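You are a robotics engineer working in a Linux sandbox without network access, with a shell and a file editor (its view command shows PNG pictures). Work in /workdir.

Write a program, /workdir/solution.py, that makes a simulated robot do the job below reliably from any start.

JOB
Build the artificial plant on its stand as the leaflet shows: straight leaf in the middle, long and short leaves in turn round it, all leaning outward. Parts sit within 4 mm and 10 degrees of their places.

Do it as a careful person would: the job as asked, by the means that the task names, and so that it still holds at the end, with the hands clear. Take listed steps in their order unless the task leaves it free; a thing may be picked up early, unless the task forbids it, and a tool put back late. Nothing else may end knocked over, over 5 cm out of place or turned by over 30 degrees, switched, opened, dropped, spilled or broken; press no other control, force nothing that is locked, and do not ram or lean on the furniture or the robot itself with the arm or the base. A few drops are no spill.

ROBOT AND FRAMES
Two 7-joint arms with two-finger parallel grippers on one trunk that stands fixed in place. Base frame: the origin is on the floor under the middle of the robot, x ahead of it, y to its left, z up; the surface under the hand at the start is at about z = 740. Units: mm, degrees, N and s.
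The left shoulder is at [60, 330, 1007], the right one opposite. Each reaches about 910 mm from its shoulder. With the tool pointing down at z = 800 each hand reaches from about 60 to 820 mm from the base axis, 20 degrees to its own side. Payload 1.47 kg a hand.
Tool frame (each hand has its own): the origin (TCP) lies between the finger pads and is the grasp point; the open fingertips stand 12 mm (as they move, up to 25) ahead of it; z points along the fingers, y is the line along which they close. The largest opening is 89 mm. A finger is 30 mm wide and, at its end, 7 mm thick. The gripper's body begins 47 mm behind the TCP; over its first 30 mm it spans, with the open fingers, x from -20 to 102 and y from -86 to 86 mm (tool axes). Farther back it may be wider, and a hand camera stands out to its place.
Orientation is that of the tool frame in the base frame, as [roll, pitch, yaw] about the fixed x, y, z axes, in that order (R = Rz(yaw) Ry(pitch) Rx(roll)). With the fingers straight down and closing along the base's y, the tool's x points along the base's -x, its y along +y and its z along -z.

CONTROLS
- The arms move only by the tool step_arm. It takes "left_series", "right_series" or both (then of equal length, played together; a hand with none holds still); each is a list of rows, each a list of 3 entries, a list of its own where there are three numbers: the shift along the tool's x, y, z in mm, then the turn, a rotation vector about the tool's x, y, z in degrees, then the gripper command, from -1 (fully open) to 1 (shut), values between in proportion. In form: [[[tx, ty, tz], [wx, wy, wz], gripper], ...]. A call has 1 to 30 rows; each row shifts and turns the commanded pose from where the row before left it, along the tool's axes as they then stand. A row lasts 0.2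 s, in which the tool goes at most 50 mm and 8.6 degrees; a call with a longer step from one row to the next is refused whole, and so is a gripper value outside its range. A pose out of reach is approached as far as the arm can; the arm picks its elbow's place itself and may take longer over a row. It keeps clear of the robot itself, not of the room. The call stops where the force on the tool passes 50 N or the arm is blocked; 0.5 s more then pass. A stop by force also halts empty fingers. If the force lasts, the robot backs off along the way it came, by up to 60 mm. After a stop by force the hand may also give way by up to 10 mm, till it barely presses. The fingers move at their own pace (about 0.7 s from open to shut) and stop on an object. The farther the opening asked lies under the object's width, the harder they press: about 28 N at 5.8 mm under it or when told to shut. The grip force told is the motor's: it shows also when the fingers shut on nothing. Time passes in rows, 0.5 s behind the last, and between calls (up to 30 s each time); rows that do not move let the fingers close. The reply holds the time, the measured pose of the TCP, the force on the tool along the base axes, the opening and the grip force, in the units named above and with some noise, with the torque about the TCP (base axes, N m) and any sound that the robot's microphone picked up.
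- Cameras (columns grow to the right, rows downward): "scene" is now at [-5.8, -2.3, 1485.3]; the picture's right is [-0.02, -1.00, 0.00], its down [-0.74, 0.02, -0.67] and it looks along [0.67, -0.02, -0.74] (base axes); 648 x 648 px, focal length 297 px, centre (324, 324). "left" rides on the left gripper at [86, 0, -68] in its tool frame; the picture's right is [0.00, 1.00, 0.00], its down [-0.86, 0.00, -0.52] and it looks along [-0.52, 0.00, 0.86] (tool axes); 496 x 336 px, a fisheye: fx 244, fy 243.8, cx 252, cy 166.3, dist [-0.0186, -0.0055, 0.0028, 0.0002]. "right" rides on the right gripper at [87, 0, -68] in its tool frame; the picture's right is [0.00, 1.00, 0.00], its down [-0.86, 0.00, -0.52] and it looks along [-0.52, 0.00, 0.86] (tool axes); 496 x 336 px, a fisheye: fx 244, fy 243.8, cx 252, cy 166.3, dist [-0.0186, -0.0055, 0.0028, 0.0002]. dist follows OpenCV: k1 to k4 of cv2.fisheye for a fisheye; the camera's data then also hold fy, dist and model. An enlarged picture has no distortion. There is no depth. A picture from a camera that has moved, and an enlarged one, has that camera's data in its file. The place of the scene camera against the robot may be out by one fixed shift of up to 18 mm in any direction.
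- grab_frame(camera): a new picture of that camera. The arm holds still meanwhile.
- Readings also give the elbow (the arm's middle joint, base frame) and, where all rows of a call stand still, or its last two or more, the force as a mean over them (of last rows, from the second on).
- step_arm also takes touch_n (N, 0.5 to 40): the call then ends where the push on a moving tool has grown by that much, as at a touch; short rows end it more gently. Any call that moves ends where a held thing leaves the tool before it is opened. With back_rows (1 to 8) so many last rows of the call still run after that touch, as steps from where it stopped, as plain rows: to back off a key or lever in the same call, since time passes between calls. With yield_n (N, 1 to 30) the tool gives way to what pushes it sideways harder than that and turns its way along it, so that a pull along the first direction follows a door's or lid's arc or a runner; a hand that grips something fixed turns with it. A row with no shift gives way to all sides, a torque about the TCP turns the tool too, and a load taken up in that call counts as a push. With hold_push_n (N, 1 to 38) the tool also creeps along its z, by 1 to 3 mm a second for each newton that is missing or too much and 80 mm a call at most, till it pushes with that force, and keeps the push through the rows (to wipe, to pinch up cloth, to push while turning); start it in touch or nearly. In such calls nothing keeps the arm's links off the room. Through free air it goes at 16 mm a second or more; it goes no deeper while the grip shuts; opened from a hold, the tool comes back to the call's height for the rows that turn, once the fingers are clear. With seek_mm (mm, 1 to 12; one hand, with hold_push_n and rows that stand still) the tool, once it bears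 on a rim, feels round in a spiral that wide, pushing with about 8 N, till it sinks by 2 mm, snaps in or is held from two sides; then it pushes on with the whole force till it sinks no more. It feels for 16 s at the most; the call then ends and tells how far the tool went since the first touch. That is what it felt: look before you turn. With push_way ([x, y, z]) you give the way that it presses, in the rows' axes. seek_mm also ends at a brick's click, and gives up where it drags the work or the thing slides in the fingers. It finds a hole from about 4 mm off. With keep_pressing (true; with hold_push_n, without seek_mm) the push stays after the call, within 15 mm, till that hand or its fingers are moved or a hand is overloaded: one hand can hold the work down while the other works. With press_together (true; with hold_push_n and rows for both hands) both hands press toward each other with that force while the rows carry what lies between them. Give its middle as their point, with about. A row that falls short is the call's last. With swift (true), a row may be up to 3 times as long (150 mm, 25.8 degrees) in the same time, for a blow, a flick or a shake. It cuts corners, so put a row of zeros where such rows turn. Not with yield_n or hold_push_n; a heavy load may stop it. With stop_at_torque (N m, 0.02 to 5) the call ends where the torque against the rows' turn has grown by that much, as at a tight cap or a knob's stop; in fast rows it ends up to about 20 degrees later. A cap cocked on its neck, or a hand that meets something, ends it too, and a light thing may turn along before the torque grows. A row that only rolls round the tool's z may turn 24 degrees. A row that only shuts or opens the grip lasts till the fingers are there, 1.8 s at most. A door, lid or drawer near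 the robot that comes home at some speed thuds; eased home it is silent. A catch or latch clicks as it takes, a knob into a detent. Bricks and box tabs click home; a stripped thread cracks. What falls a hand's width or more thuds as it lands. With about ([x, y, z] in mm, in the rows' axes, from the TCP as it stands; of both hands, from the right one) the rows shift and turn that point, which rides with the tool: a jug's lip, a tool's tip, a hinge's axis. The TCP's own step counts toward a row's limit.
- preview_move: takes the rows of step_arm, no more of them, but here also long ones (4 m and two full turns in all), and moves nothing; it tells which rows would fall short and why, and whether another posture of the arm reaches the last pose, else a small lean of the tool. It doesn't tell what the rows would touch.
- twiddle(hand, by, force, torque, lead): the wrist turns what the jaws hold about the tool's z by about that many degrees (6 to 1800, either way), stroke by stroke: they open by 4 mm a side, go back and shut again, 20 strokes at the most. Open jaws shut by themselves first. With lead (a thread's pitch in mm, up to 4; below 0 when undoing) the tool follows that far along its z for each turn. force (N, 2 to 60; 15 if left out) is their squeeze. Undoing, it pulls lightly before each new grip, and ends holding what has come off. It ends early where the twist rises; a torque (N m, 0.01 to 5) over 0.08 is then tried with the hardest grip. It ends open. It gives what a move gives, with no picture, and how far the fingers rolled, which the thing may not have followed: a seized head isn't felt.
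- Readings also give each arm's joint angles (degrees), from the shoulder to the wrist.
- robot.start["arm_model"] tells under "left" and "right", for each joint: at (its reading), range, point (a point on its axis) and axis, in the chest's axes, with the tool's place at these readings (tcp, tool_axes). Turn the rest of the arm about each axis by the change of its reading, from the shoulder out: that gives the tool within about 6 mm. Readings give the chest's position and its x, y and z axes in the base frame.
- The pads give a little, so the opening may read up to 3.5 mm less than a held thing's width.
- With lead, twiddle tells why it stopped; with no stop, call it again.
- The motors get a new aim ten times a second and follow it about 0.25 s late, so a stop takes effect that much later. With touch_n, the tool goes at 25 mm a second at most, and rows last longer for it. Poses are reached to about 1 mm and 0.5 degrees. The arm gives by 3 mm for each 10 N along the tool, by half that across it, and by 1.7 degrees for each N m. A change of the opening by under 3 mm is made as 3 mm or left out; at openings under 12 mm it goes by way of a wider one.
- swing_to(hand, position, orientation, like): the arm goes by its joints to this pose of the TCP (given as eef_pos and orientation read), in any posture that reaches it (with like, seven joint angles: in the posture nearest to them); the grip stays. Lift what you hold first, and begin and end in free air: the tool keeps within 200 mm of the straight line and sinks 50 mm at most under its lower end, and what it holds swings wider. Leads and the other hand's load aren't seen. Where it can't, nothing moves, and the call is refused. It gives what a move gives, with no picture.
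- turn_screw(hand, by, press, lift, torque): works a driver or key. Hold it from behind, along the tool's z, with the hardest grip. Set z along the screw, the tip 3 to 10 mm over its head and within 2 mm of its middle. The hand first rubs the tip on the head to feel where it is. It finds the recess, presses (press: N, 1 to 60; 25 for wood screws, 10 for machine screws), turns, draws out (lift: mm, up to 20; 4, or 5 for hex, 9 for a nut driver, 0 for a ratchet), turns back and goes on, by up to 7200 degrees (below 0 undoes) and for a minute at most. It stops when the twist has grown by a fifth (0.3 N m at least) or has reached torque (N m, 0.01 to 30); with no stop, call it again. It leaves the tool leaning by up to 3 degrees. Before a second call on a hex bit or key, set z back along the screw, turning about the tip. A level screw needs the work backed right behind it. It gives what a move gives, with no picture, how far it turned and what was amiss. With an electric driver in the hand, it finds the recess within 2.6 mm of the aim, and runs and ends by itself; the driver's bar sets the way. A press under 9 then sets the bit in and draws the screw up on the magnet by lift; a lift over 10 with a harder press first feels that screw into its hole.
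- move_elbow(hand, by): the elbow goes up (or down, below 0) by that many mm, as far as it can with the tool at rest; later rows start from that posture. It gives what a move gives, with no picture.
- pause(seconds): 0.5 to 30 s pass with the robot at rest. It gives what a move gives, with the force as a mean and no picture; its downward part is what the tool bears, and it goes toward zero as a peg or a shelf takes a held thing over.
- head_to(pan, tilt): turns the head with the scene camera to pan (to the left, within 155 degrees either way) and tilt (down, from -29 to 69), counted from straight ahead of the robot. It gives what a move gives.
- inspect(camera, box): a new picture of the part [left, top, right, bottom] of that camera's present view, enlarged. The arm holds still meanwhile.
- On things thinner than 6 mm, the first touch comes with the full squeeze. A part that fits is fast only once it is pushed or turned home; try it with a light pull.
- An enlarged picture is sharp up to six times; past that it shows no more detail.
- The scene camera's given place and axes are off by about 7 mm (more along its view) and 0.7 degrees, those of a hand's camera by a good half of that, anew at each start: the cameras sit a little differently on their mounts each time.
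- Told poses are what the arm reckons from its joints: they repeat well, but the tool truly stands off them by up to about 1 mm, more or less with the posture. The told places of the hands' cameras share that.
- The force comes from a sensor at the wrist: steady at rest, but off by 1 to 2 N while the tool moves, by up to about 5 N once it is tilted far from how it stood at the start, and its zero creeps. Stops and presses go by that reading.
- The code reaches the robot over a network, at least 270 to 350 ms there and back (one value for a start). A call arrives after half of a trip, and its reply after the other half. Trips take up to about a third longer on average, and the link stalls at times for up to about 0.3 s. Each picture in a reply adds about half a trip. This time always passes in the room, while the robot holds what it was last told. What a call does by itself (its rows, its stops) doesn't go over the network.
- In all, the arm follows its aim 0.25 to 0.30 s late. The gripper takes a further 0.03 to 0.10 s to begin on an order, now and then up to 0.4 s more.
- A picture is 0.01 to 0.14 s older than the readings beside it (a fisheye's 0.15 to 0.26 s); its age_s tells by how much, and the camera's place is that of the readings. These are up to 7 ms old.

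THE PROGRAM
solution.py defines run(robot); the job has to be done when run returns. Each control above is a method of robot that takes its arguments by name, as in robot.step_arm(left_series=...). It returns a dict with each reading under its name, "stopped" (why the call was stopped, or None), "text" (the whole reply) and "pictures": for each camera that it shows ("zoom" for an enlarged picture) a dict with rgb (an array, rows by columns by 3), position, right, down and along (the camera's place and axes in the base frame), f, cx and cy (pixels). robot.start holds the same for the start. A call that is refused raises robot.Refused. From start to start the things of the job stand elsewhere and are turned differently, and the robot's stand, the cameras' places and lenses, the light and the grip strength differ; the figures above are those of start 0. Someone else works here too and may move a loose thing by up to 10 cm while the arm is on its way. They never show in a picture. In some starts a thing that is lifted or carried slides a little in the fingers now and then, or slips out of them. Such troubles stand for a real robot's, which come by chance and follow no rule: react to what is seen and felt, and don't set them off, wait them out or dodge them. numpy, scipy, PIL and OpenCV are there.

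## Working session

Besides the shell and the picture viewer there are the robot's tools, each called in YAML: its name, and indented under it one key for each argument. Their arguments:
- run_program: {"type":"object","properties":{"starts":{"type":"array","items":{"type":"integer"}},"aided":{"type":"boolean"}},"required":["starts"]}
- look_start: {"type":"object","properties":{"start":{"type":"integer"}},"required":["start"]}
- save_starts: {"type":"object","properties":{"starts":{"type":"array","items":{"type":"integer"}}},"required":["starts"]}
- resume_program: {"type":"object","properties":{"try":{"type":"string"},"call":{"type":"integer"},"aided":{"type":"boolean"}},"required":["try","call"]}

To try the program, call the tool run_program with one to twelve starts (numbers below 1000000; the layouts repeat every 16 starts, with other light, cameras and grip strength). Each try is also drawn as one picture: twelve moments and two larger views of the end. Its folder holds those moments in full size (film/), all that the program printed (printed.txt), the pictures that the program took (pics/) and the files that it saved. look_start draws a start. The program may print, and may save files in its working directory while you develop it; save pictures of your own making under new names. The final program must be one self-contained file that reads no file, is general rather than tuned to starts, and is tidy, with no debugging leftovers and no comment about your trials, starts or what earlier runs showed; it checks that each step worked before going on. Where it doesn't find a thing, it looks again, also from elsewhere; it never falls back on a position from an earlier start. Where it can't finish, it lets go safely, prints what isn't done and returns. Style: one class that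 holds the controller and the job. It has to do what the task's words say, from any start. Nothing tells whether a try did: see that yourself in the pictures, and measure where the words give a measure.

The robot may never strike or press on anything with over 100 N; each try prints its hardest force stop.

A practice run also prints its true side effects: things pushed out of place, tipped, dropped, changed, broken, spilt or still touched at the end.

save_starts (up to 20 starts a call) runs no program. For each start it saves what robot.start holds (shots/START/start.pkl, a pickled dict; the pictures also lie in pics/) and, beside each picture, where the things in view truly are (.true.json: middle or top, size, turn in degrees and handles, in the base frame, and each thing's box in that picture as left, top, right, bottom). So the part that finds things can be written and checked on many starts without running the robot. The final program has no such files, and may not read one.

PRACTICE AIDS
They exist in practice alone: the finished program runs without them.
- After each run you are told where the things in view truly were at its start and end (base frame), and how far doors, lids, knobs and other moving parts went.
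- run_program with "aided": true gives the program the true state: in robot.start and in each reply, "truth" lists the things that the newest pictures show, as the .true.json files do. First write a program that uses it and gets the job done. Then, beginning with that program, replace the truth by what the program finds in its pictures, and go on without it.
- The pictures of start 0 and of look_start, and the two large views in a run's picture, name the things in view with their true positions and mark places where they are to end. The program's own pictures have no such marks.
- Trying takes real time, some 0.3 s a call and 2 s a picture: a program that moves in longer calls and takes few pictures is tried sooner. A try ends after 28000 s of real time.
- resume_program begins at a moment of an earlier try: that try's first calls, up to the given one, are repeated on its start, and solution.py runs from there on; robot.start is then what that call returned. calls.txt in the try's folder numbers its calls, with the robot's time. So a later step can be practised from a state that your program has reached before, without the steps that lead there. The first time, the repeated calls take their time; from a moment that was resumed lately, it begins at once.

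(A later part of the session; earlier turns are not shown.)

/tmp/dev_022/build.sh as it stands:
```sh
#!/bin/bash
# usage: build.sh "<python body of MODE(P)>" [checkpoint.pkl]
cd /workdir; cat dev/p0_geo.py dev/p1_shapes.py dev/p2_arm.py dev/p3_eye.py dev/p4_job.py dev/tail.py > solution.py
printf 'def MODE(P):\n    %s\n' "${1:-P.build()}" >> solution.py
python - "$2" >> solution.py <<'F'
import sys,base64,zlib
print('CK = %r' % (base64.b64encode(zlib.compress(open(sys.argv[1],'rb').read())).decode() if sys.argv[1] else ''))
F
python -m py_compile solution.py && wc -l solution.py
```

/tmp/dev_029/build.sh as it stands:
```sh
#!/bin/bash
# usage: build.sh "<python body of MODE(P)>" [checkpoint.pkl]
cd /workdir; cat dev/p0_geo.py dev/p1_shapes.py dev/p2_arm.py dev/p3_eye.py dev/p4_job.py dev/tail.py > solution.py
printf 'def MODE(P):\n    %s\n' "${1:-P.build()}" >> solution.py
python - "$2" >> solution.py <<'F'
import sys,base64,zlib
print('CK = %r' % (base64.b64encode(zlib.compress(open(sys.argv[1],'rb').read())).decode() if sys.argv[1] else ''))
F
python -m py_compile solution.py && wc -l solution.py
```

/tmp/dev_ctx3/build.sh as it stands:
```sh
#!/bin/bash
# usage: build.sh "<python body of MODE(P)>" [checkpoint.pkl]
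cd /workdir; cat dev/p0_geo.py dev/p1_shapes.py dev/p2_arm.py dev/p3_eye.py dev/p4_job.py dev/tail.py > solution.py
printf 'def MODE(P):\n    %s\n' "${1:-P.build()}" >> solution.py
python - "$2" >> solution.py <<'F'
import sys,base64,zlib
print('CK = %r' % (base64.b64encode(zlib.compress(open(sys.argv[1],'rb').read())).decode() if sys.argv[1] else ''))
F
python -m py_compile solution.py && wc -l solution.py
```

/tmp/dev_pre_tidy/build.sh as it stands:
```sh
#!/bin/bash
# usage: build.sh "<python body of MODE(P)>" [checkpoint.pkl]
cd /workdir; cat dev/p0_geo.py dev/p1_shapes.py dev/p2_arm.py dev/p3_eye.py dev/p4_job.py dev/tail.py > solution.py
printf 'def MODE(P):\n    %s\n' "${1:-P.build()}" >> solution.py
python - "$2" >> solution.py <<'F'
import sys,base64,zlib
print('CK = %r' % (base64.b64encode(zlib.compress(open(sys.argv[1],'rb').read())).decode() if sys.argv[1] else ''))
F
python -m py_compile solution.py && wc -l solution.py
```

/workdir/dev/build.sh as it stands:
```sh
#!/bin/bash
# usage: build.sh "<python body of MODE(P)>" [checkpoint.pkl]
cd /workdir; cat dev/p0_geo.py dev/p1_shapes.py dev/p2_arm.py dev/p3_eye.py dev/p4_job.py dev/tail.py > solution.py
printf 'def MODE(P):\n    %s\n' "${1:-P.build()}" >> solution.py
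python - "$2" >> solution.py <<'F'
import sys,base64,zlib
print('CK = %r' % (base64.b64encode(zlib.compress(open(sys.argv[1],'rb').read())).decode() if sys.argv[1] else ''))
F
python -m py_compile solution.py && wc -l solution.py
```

```bash
cd /workdir; export OMP_NUM_THREADS=1 OPENBLAS_NUM_THREADS=1; dev/build.sh "$(cat /tmp/mode.txt)"; tail -3 solution.py; grep -n "HANGING\|^SEATS\|^SLIDING\|^FLAT\|^FREE\|^PINCHED\|^STANDING" dev/p*.py; ls runs | tail -5
```

```text
1831 solution.py
def MODE(P):
    a = P.advance; P.advance = lambda k: a(k) if k in TARGETS else 1 / 0; P.build()
CK = ''
dev/p1_shapes.py:15:SEATS = {"pot": ("stand", 41, 45), "weight": ("pot", 5.5, 110), "disc": ("pot", 87, 50)}
dev/p1_shapes.py:136:FREE = np.array([10, 10, 10, 0.2, 0.2, 0.2])
dev/p1_shapes.py:137:FLAT = np.array([10, 10, 0, 0, 0, 0.2])
dev/p1_shapes.py:138:SLIDING = np.array([2, 2, 0, 0, 0, 0])
dev/p1_shapes.py:139:HANGING = np.array([2, 2, 5, 0, 0, 0])
dev/p1_shapes.py:140:PINCHED = np.array([5, 0.7, 5, 0.03, 0.15, 0.003])
dev/p1_shapes.py:141:STANDING = np.array([0.15, 0.15, 2, 0.05, 0.05, 0.01])
dev/p4_job.py:505:        self.refit(name, views, HANGING if name == "weight" else FREE / 2)
029_start82
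030_start53
030_start55
030_start67
030_start69
```

run_program:
  starts: [67,69,53,55,58,73]
  aided: true

```text
start 67: the program ran to its end; ended at 663 s after 279 calls; force stops 0; side effects: none; picture: runs/031_start67/film.png
truly, at the start (base frame, mm): three-legged plant stand middle [514.0, 121.0, 774.0], turned -82.0 degrees; clay pot middle [562.0, 318.0, 789.0], turned 20.0 degrees; cement weight middle [650.0, 546.0, 766.0], turned 70.0 degrees; pebble disc middle [433.0, -81.0, 761.0], turned 167.0 degrees; long leaf middle [647.0, -133.0, 748.0], turned -26.0 degrees; short leaf middle [898.0, 415.0, 751.0], turned 49.0 degrees; long leaf middle [738.0, -222.0, 766.0], turned -88.0 degrees; short leaf middle [698.0, 296.0, 751.0], turned 16.0 degrees; long leaf middle [633.0, -384.0, 746.0], turned -9.0 degrees; short leaf middle [709.0, 74.0, 751.0], turned 132.0 degrees; straight leaf middle [554.0, -323.0, 745.0], turned 117.0 degrees; long leaf rack middle [740.0, -207.0, 754.0], turned -91.0 degrees; short leaf rack middle [755.0, 335.0, 754.0], turned -90.0 degrees
truly, at the end (base frame, mm): three-legged plant stand middle [339.0, 3.0, 774.0], turned -102.0 degrees; clay pot middle [350.0, 1.0, 830.0], turned -4.0 degrees; cement weight middle [350.0, 2.0, 813.0], turned -47.0 degrees; pebble disc middle [350.0, 1.0, 864.0], turned -163.0 degrees; long leaf middle [647.0, -133.0, 748.0], turned -26.0 degrees; short leaf middle [898.0, 415.0, 751.0], turned 49.0 degrees; long leaf middle [738.0, -222.0, 766.0], turned -88.0 degrees; short leaf middle [698.0, 296.0, 751.0], turned 16.0 degrees; long leaf middle [633.0, -384.0, 746.0], turned -9.0 degrees; short leaf middle [709.0, 74.0, 751.0], turned 132.0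 degrees; straight leaf middle [554.0, -323.0, 745.0], turned 117.0 degrees; long leaf rack middle [740.0, -207.0, 754.0], turned -91.0 degrees
                                                          ~~^~~
ZeroDivisionError: division by zero

start 69: the program ran to its end; ended at 3650 s after 1658 calls; force stops 0; side effects: none; picture: runs/031_start69/film.png
truly, at the start (base frame, mm): three-legged plant stand middle [542.0, 65.0, 774.0], turned -161.0 degrees; clay pot middle [620.0, 240.0, 789.0], turned -90.0 degrees; cement weight middle [641.0, 380.0, 766.0], turned 157.0 degrees; pebble disc middle [482.0, -145.0, 761.0], turned -115.0 degrees; long leaf middle [714.0, -71.0, 748.0], turned 75.0 degrees; short leaf middle [408.0, 308.0, 751.0], turned -40.0 degrees; long leaf middle [796.0, -286.0, 748.0], turned 153.0 degrees; short leaf middle [775.0, 221.0, 814.0], turned 91.0 degrees; long leaf middle [681.0, -396.0, 748.0], turned 144.0 degrees; short leaf middle [755.0, 130.0, 761.0], turned 37.0 degrees; straight leaf middle [528.0, -370.0, 745.0], turned 118.0 degrees
truly, at the end (base frame, mm): three-legged plant stand middle [342.0, 9.0, 774.0], turned -141.0 degrees; clay pot middle [353.0, -3.0, 830.0], turned 77.0 degrees; cement weight middle [355.0, -4.0, 813.0], turned 165.0 degrees; pebble disc middle [353.0, -3.0, 864.0], turned -84.0 degrees; long leaf middle [714.0, -71.0, 748.0], turned 75.0 degrees; short leaf middle [408.0, 308.0, 751.0], turned -40.0 degrees; long leaf middle [796.0, -286.0, 748.0], turned 153.0 degrees; short leaf middle [775.0, 221.0, 814.0], turned 91.0 degrees; long leaf middle [681.0, -396.0, 748.0], turned 144.0 degrees; short leaf middle [755.0, 130.0, 761.0], turned 37.0 degrees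; straight leaf middle [528.0, -370.0, 745.0], turned 118.0 degrees
Looking again: the weight was not brought to its place.
Looking again: the weight has moved.
Looking again: the disc slipped out.
Looking again: the fingers met something on their way to the pot.
Looking again: the fingers met something on their way to the pot.
Looking again: the fingers met something on their way to the pot.
Looking again: the fingers met something on their way to the pot.
Looking again: the fingers met something on their way to the pot.
Looking again: the fingers met something on their way to the pot.
Looking again: the fingers met something on their way to the pot.
Looking again: the fingers met something on their way to the pot.
Not done: pot, weight, disc, short, short, short, long, long, long, straight.

start 53: the program ran to its end; ended at 651 s after 276 calls; force stops 0; side effects: none; picture: runs/031_start53/film.png
truly, at the start (base frame, mm): three-legged plant stand middle [542.0, 65.0, 774.0], turned -161.0 degrees; clay pot middle [620.0, 240.0, 789.0], turned -90.0 degrees; cement weight middle [641.0, 380.0, 766.0], turned 157.0 degrees; pebble disc middle [482.0, -145.0, 761.0], turned -115.0 degrees; long leaf middle [714.0, -71.0, 748.0], turned 75.0 degrees; short leaf middle [408.0, 308.0, 751.0], turned -40.0 degrees; long leaf middle [796.0, -286.0, 748.0], turned 153.0 degrees; short leaf middle [775.0, 221.0, 814.0], turned 91.0 degrees; long leaf middle [681.0, -396.0, 748.0], turned 144.0 degrees; short leaf middle [755.0, 130.0, 761.0], turned 37.0 degrees; straight leaf middle [528.0, -370.0, 745.0], turned 118.0 degrees; long leaf rack middle [663.0, -231.0, 754.0], turned -94.0 degrees
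truly, at the end (base frame, mm): three-legged plant stand middle [344.0, 11.0, 774.0], turned -141.0 degrees; clay pot middle [351.0, 1.0, 830.0], turned 175.0 degrees; cement weight middle [349.0, 1.0, 813.0], turned 78.0 degrees; pebble disc middle [350.0, 1.0, 864.0], turned -142.0 degrees; long leaf middle [714.0, -71.0, 748.0], turned 75.0 degrees; short leaf middle [408.0, 308.0, 751.0], turned -40.0 degrees; long leaf middle [796.0, -286.0, 748.0], turned 153.0 degrees; short leaf middle [775.0, 221.0, 814.0], turned 91.0 degrees; long leaf middle [681.0, -396.0, 748.0], turned 144.0 degrees; short leaf middle [755.0, 130.0, 761.0], turned 37.0 degrees; straight leaf middle [528.0, -370.0, 745.0], turned 118.0 degrees
                                                          ~~^~~
ZeroDivisionError: division by zero

start 55: the program ran to its end; ended at 1610 s after 672 calls; force stops 0; side effects: none; picture: runs/031_start55/film.png
truly, at the start (base frame, mm): three-legged plant stand middle [709.0, 43.0, 774.0], turned 88.0 degrees; clay pot middle [488.0, 130.0, 789.0], turned -106.0 degrees; cement weight middle [541.0, 385.0, 766.0], turned -68.0 degrees; pebble disc middle [462.0, -66.0, 761.0], turned -77.0 degrees; long leaf middle [740.0, -188.0, 836.0], turned 90.0 degrees; short leaf middle [871.0, 377.0, 751.0], turned -178.0 degrees; long leaf middle [512.0, -275.0, 748.0], turned -26.0 degrees; short leaf middle [739.0, 201.0, 751.0], turned 148.0 degrees; long leaf middle [650.0, -382.0, 748.0], turned -173.0 degrees; short leaf middle [669.0, -211.0, 751.0], turned -15.0 degrees; straight leaf middle [758.0, -329.0, 770.0], turned 94.0 degrees; short leaf rack middle [701.0, 293.0, 754.0], turned -103.0 degrees; long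 leaf rack middle [725.0, -270.0, 754.0], turned -90.0 degrees; plant leaflet middle [919.0, 0.0, 873.0], turned -90.0 degrees
truly, at the end (base frame, mm): three-legged plant stand middle [362.0, 4.0, 774.0], turned 108.0 degrees; clay pot middle [350.0, 0.0, 830.0], turned -120.0 degrees; cement weight middle [349.0, 0.0, 813.0], turned 109.0 degrees; pebble disc middle [349.0, 1.0, 864.0], turned -73.0 degrees; long leaf middle [740.0, -188.0, 836.0], turned 90.0 degrees; short leaf middle [871.0, 377.0, 751.0], turned -178.0 degrees; long leaf middle [512.0, -275.0, 748.0], turned -26.0 degrees; short leaf middle [739.0, 201.0, 751.0], turned 148.0 degrees; long leaf middle [650.0, -382.0, 748.0], turned -173.0 degrees; short leaf middle [669.0, -211.0, 751.0], turned -15.0 degrees; straight leaf middle [758.0, -329.0, 770.0], turned 94.0 degrees; short leaf rack middle [701.0, 293.0, 754.0], turned -103.0 degrees
Looking again: the disc was not brought to its place.
Looking again: the disc does not go down to its place.
                                                          ~~^~~
ZeroDivisionError: division by zero

start 58: the program ran to its end; ended at 637 s after 270 calls; force stops 0; side effects: none; picture: runs/031_start58/film.png
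truly, at the start (base frame, mm): three-legged plant stand middle [647.0, 100.0, 774.0], turned -90.0 degrees; clay pot middle [626.0, 263.0, 789.0], turned -170.0 degrees; cement weight middle [558.0, 463.0, 766.0], turned -51.0 degrees; pebble disc middle [543.0, -73.0, 761.0], turned 29.0 degrees; long leaf middle [551.0, 82.0, 748.0], turned 62.0 degrees; short leaf middle [753.0, 465.0, 751.0], turned 83.0 degrees; long leaf middle [698.0, -55.0, 766.0], turned -99.0 degrees; short leaf middle [779.0, 362.0, 814.0], turned 94.0 degrees; long leaf middle [628.0, -212.0, 746.0], turned -5.0 degrees; short leaf middle [769.0, 87.0, 751.0], turned 158.0 degrees; straight leaf middle [720.0, -386.0, 745.0], turned 129.0 degrees; long leaf rack middle [708.0, -123.0, 754.0], turned -88.0 degrees
truly, at the end (base frame, mm): three-legged plant stand middle [337.0, -1.0, 774.0], turned -90.0 degrees; clay pot middle [350.0, 0.0, 830.0], turned 139.0 degrees; cement weight middle [349.0, -1.0, 813.0], turned -63.0 degrees; pebble disc middle [349.0, 0.0, 864.0], turned 30.0 degrees; long leaf middle [551.0, 82.0, 748.0], turned 62.0 degrees; short leaf middle [753.0, 465.0, 751.0], turned 83.0 degrees; long leaf middle [698.0, -55.0, 766.0], turned -99.0 degrees; short leaf middle [779.0, 362.0, 814.0], turned 94.0 degrees; long leaf middle [628.0, -212.0, 746.0], turned -5.0 degrees; short leaf middle [769.0, 87.0, 751.0], turned 158.0 degrees; straight leaf middle [720.0, -386.0, 745.0], turned 129.0 degrees; long leaf rack middle [708.0, -123.0, 754.0], turned -88.0 degrees
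                                                          ~~^~~
ZeroDivisionError: division by zero

start 73: the program ran to its end; ended at 633 s after 266 calls; force stops 0; side effects: none; picture: runs/031_start73/film.png
truly, at the start (base frame, mm): three-legged plant stand middle [528.0, 74.0, 774.0], turned 13.0 degrees; clay pot middle [544.0, 321.0, 789.0], turned -159.0 degrees; cement weight middle [590.0, 522.0, 766.0], turned -179.0 degrees; pebble disc middle [536.0, -115.0, 761.0], turned 2.0 degrees; long leaf middle [676.0, 77.0, 748.0], turned 164.0 degrees; short leaf middle [740.0, 523.0, 751.0], turned -74.0 degrees; long leaf middle [788.0, -126.0, 748.0], turned -11.0 degrees; short leaf middle [773.0, 335.0, 814.0], turned 90.0 degrees; long leaf middle [634.0, -266.0, 748.0], turned -144.0 degrees; short leaf middle [761.0, 123.0, 751.0], turned -47.0 degrees; straight leaf middle [654.0, -339.0, 745.0], turned -121.0 degrees; long leaf rack middle [725.0, -170.0, 754.0], turned -90.0 degrees
truly, at the end (base frame, mm): three-legged plant stand middle [357.0, -9.0, 774.0], turned 33.0 degrees; clay pot middle [351.0, 0.0, 830.0], turned -174.0 degrees; cement weight middle [352.0, 0.0, 813.0], turned 174.0 degrees; pebble disc middle [352.0, -1.0, 864.0], turned 33.0 degrees; long leaf middle [676.0, 77.0, 748.0], turned 164.0 degrees; short leaf middle [740.0, 523.0, 751.0], turned -74.0 degrees; long leaf middle [788.0, -126.0, 748.0], turned -11.0 degrees; short leaf middle [773.0, 335.0, 814.0], turned 90.0 degrees; long leaf middle [634.0, -266.0, 748.0], turned -144.0 degrees; short leaf middle [761.0, 123.0, 751.0], turned -47.0 degrees; straight leaf middle [654.0, -339.0, 745.0], turned -121.0 degrees
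                                                          ~~^~~
ZeroDivisionError: division by zero
```

```bash
cd /workdir; for s in 67 53 55 58 73; do echo "--- $s"; dev/lg 031_start$s | grep "pot offset\|above\|contact in\|TROUBLE" | cut -c1-150; done; echo; dev/lg 031_start69 | grep -v "^refit\|^calib\|^found\|^upright\|^leaf\|^rack\|^cand" | cut -c1-170 | head -120
```

```text
--- 67
above [1.3 0.3 0. ]
above [0.3 0.6 0. ]
above [ 0.1 -0.3 0.5]
above [-0. -0.7 2.7]
pot offset 0.88 [-0.3 0.8]
above [ 0.2 -0.3 0.5]
pot offset 1.06 [-0.9 0.5]
--- 53
above [0.1 0.8 0.1]
above [ 0.8 -0.5 1.9]
above [ 0.1 -0.2 3. ]
pot offset 0.29 [ 0.2 -0.2]
above [-0.4 0.2 1. ]
pot offset 1.28 [-1.1 -0.6]
--- 55
TROUBLE the disc was not brought to its place @ 81
above [0.1 0.8 0.3]
above [ 0.8 -0.9 0.1]
above [ 0.2 -0.3 4. ]
above [ 0.6 -0.6 3.1]
above [ 0.2 -0.1 7.8]
pot offset 1.95 [-1.9 0.4]
above [ 0. -0.2 1.4]
pot offset 3.35 [-3.2 1. ]
above [ 0.3 0.6 -0.1]
above [-0.6 -0.3 2.2]
above [ 0.2 -0.3 1.9]
above [-0.1 -0.3 1.5]
pot offset 0.83 [0.2 0.8]
contact in align
above [ 0.7 -0.2 22.4]
TROUBLE the disc does not go down to its place @ 556
above [ 0.4 -0.5 1. ]
above [ 0.5 -0.1 1.1]
pot offset 1.60 [-1.5 0.6]
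--- 58
above [-0.2 -0.5 -0.3]
above [ 0.2 -0.1 1.6]
above [-0.3 -0.3 2.3]
pot offset 0.71 [-0.4 0.6]
above [ 0.4 -0.1 0.7]
pot offset 0.62 [-0.3 0.5]
--- 73
above [0.5 0.5 0.2]
above [-0.3 -0.3 0.6]
above [ 0.5 -0.2 1.3]
pot offset 0.68 [ 0.2 -0.6]
above [ 0.3 -0.3 0.2]
pot offset 1.75 [ 0.4 -1.7]

== survey [0] @ 0
disc [0.45 0.22 0.08 0.12 0.08 0.09 0.10 0.10 0.07 0.07 0.10 0.08 0.07 0.10 0.07 0.09 0.00 0.00 0.06 0.00]
disc [0.60 0.15 0.11 0.05 0.05 0.05 0.09 0.07 0.08 0.06 0.05 0.10 0.06 0.05 0.07 0.07 0.05 0.07 0.05 0.00]
pot [0.76 0.05 0.01 0.04 0.02 0.02 0.01 0.01 0.01 0.02 0.01 0.02 0.01 0.01 0.01 0.02 0.01 0.01 0.01 0.01]
weight [0.45 0.11 0.06 0.10 0.09 0.05 0.04 0.16 0.03 0.04 0.11 0.05 0.07 0.04 0.04 0.07 0.00 0.08 0.08 0.14]
stand [0.53 0.14 0.10 0.12 0.13 0.17 0.05 0.08 0.09 0.05 0.04 0.07 0.10 0.05 0.11 0.03 0.07 0.03 0.07 0.07]
== advance [stand] @ 63
grasp stand right 0.20 top 24 [-0. -0. -1.] [36.3 38.8 0. 81.4 0. 59.8 47.7]
truth 79 stand [371.3 -11.5]
truth 80 stand [348.7 -0.6]
truth 82 stand [349.7 -0.6]
above [-0.3 0.6 0.2]
== advance [pot] @ 89
grasp pot left 0.14 top 24 [-0. -0.1 -1. ] [ 2.7 32.2 0. 84.3 3.4 66.1 -40.7]
== stack [pot] @ 102
truth 106 stand [349.7 -0.6] pot [353. -2.]
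truth 107 stand [349.7 -0.6] pot [352. -3.]
truth 113 stand [349.7 -0.6] pot [350. -2.]
truth 114 stand [349.7 -0.6] pot [351. -1.]
truth 115 stand [349.7 -0.6] pot [351. -2.]
truth 117 stand [349.7 -0.6] pot [351. -1.]
truth 119 stand [349.7 -0.6] pot [350. -2.]
truth 121 stand [349.7 -0.6] pot [350. 0.]
truth 122 stand [349.7 -0.6] pot [350. -1.]
above [-0.3 0.1 0.1]
truth 126 stand [349.7 -0.6] pot [351. -2.]
== advance [pot] @ 137
grasp pot left 0.18 top 24 [-0.1 0. -1. ] [ 46.8 12.2 0. 106.5 0.8 65.3 -79.8]
truth 155 stand [349.7 -0.6] pot [353. -3.]
truth 156 stand [349.7 -0.6] pot [354. -4.]
== stack [pot] @ 156
truth 157 stand [349.7 -0.6] pot [354. 8.]
truth 158 stand [349.7 -0.6] pot [353. -4.]
truth 159 stand [349.7 -0.6] pot [353. -3.]
truth 160 stand [349.7 -0.6] pot [354. -3.]
truth 166 stand [349.7 -0.6] pot [352. -1.]
truth 167 stand [349.7 -0.6] pot [351. -1.]
truth 168 stand [349.7 -0.6] pot [351. -2.]
truth 171 stand [349.7 -0.6] pot [350. -2.]
truth 172 stand [349.7 -0.6] pot [351. -2.]
truth 173 stand [349.7 -0.6] pot [352. -2.]
truth 174 stand [349.7 -0.6] pot [351. -1.]
truth 176 stand [349.7 -0.6] pot [350. -2.]
truth 177 stand [349.7 -0.6] pot [352. -2.]
truth 178 stand [349.7 -0.6] pot [351. -2.]
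above [ 0.1 -0.8 -0.3]
== advance [pot] @ 190
grasp pot left 0.17 top 24 [-0.1 0. -1. ] [ 46.8 12.3 0. 106.3 0.8 65.3 -79.6]
truth 207 stand [349.7 -0.6] pot [353. -5.]
truth 208 stand [349.7 -0.6] pot [354. -5.]
== stack [pot] @ 208
truth 209 stand [349.7 -0.6] pot [352. -1.]
truth 210 stand [349.7 -0.6] pot [352. -4.]
truth 213 stand [349.7 -0.6] pot [353. -4.]
truth 214 stand [349.7 -0.6] pot [352. -4.]
truth 217 stand [349.7 -0.6] pot [351. -2.]
truth 218 stand [349.7 -0.6] pot [351. -1.]
truth 219 stand [349.7 -0.6] pot [351. -2.]
truth 220 stand [349.7 -0.6] pot [352. -2.]
truth 223 stand [349.7 -0.6] pot [352. -1.]
truth 224 stand [349.7 -0.6] pot [351. -2.]
truth 225 stand [349.7 -0.6] pot [351. -1.]
truth 227 stand [349.7 -0.6] pot [351. -2.]
truth 228 stand [349.7 -0.6] pot [352. -2.]
above [ 0. -0.3 -0.8]
== advance [pot] @ 239
grasp pot left 0.17 top 24 [-0.1 0. -1. ] [ 46.7 12.2 0. 106.4 0.8 65.3 -79.7]
truth 254 stand [349.7 -0.6] pot [353. -4.]
truth 255 stand [349.7 -0.6] pot [354. -5.]
== stack [pot] @ 255
truth 256 stand [349.7 -0.6] pot [346. -22.]
truth 257 stand [349.7 -0.6] pot [351. -4.]
truth 258 stand [349.7 -0.6] pot [351. -5.]
truth 259 stand [349.7 -0.6] pot [351. -4.]
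truth 261 stand [349.7 -0.6] pot [351. -5.]
truth 262 stand [349.7 -0.6] pot [351. -4.]
truth 265 stand [349.7 -0.6] pot [351. -2.]
truth 269 stand [349.7 -0.6] pot [351. -1.]
truth 272 stand [349.7 -0.6] pot [351. -2.]
truth 273 stand [349.7 -0.6] pot [352. -2.]
truth 274 stand [349.7 -0.6] pot [351. -1.]
truth 275 stand [349.7 -0.6] pot [352. -2.]
above [ 0.2 -0.3 -0.7]
== advance [pot] @ 286
grasp pot left 0.17 top 24 [-0.1 0. -1. ] [ 46.7 12.2 0. 106.4 0.8 65.3 -79.5]
truth 299 stand [349.7 -0.6] pot [353. -3.]
truth 300 stand [349.7 -0.6] pot [354. -3.]
== stack [pot] @ 300
truth 301 stand [349.7 -0.6] pot [352. 2.]
truth 302 stand [349.7 -0.6] pot [353. -3.]
truth 308 stand [349.7 -0.6] pot [350. -1.]
truth 309 stand [349.7 -0.6] pot [350. -2.]
truth 310 stand [349.7 -0.6] pot [351. -2.]
truth 312 stand [349.7 -0.6] pot [351. -1.]
truth 314 stand [349.7 -0.6] pot [350. -1.]
truth 315 stand [349.7 -0.6] pot [350. -2.]
truth 316 stand [349.7 -0.6] pot [350. -1.]
above [-0.5 -0.1 -0.1]
truth 317 stand [349.7 -0.6] pot [350. -2.]
== advance [weight] @ 327
grasp weight left 0.21 top 40 [ 0. -0. -1.] [-4.9 28.5 0. 98. 0. 53.5 -2.3]
== stack [weight] @ 340
TROUBLE the weight was not brought to its place @ 341
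== survey [70] @ 345
disc [0.58 0.18 0.11 0.05 0.06 0.11 0.09 0.06 0.06 0.07 0.09 0.06 0.07 0.06 0.06 0.05 0.10 0.00 0.06 0.00]
weight [0.04 0.57 0.07 0.05 0.06 0.05 0.04 0.05 0.10 0.12 0.11 0.03 0.11 0.13 0.08 0.08 0.12 0.09 0.05 0.02]
== advance [weight] @ 378
grasp weight left 0.22 top 40 [ 0. 0. -1.] [ -0.8 27. 0. 100.4 0. 52.6 -8.7]
TROUBLE the weight has moved @ 386
== survey [70] @ 389
disc [0.64 0.11 0.13 0.08 0.06 0.06 0.06 0.09 0.06 0.07 0.05 0.05 0.07 0.07 0.06 0.06 0.00 0.07 0.05 0.00]
weight [0.04 0.14 0.54 0.05 0.06 0.04 0.03 0.04 0.03 0.04 0.04 0.11 0.14 0.05 0.09 0.05 0.09 0.04 0.08 0.02]
== advance [weight] @ 420
grasp weight left 0.40 top 40 [-0. -0. -1.] [ -1.7 13.9 0. 119.8 0. 46.2 -23.4]
== stack [weight] @ 434
truth 437 stand [349.7 -0.6] pot [350. -2.] weight [351. -3.]
truth 444 stand [349.7 -0.6] pot [350. -2.] weight [352. -4.]
truth 450 stand [349.7 -0.6] pot [350. -2.] weight [351. -4.]
above [-0.5 -0.4 0.1]
truth 451 stand [349.7 -0.6] pot [350. -2.] weight [352. -4.]
```

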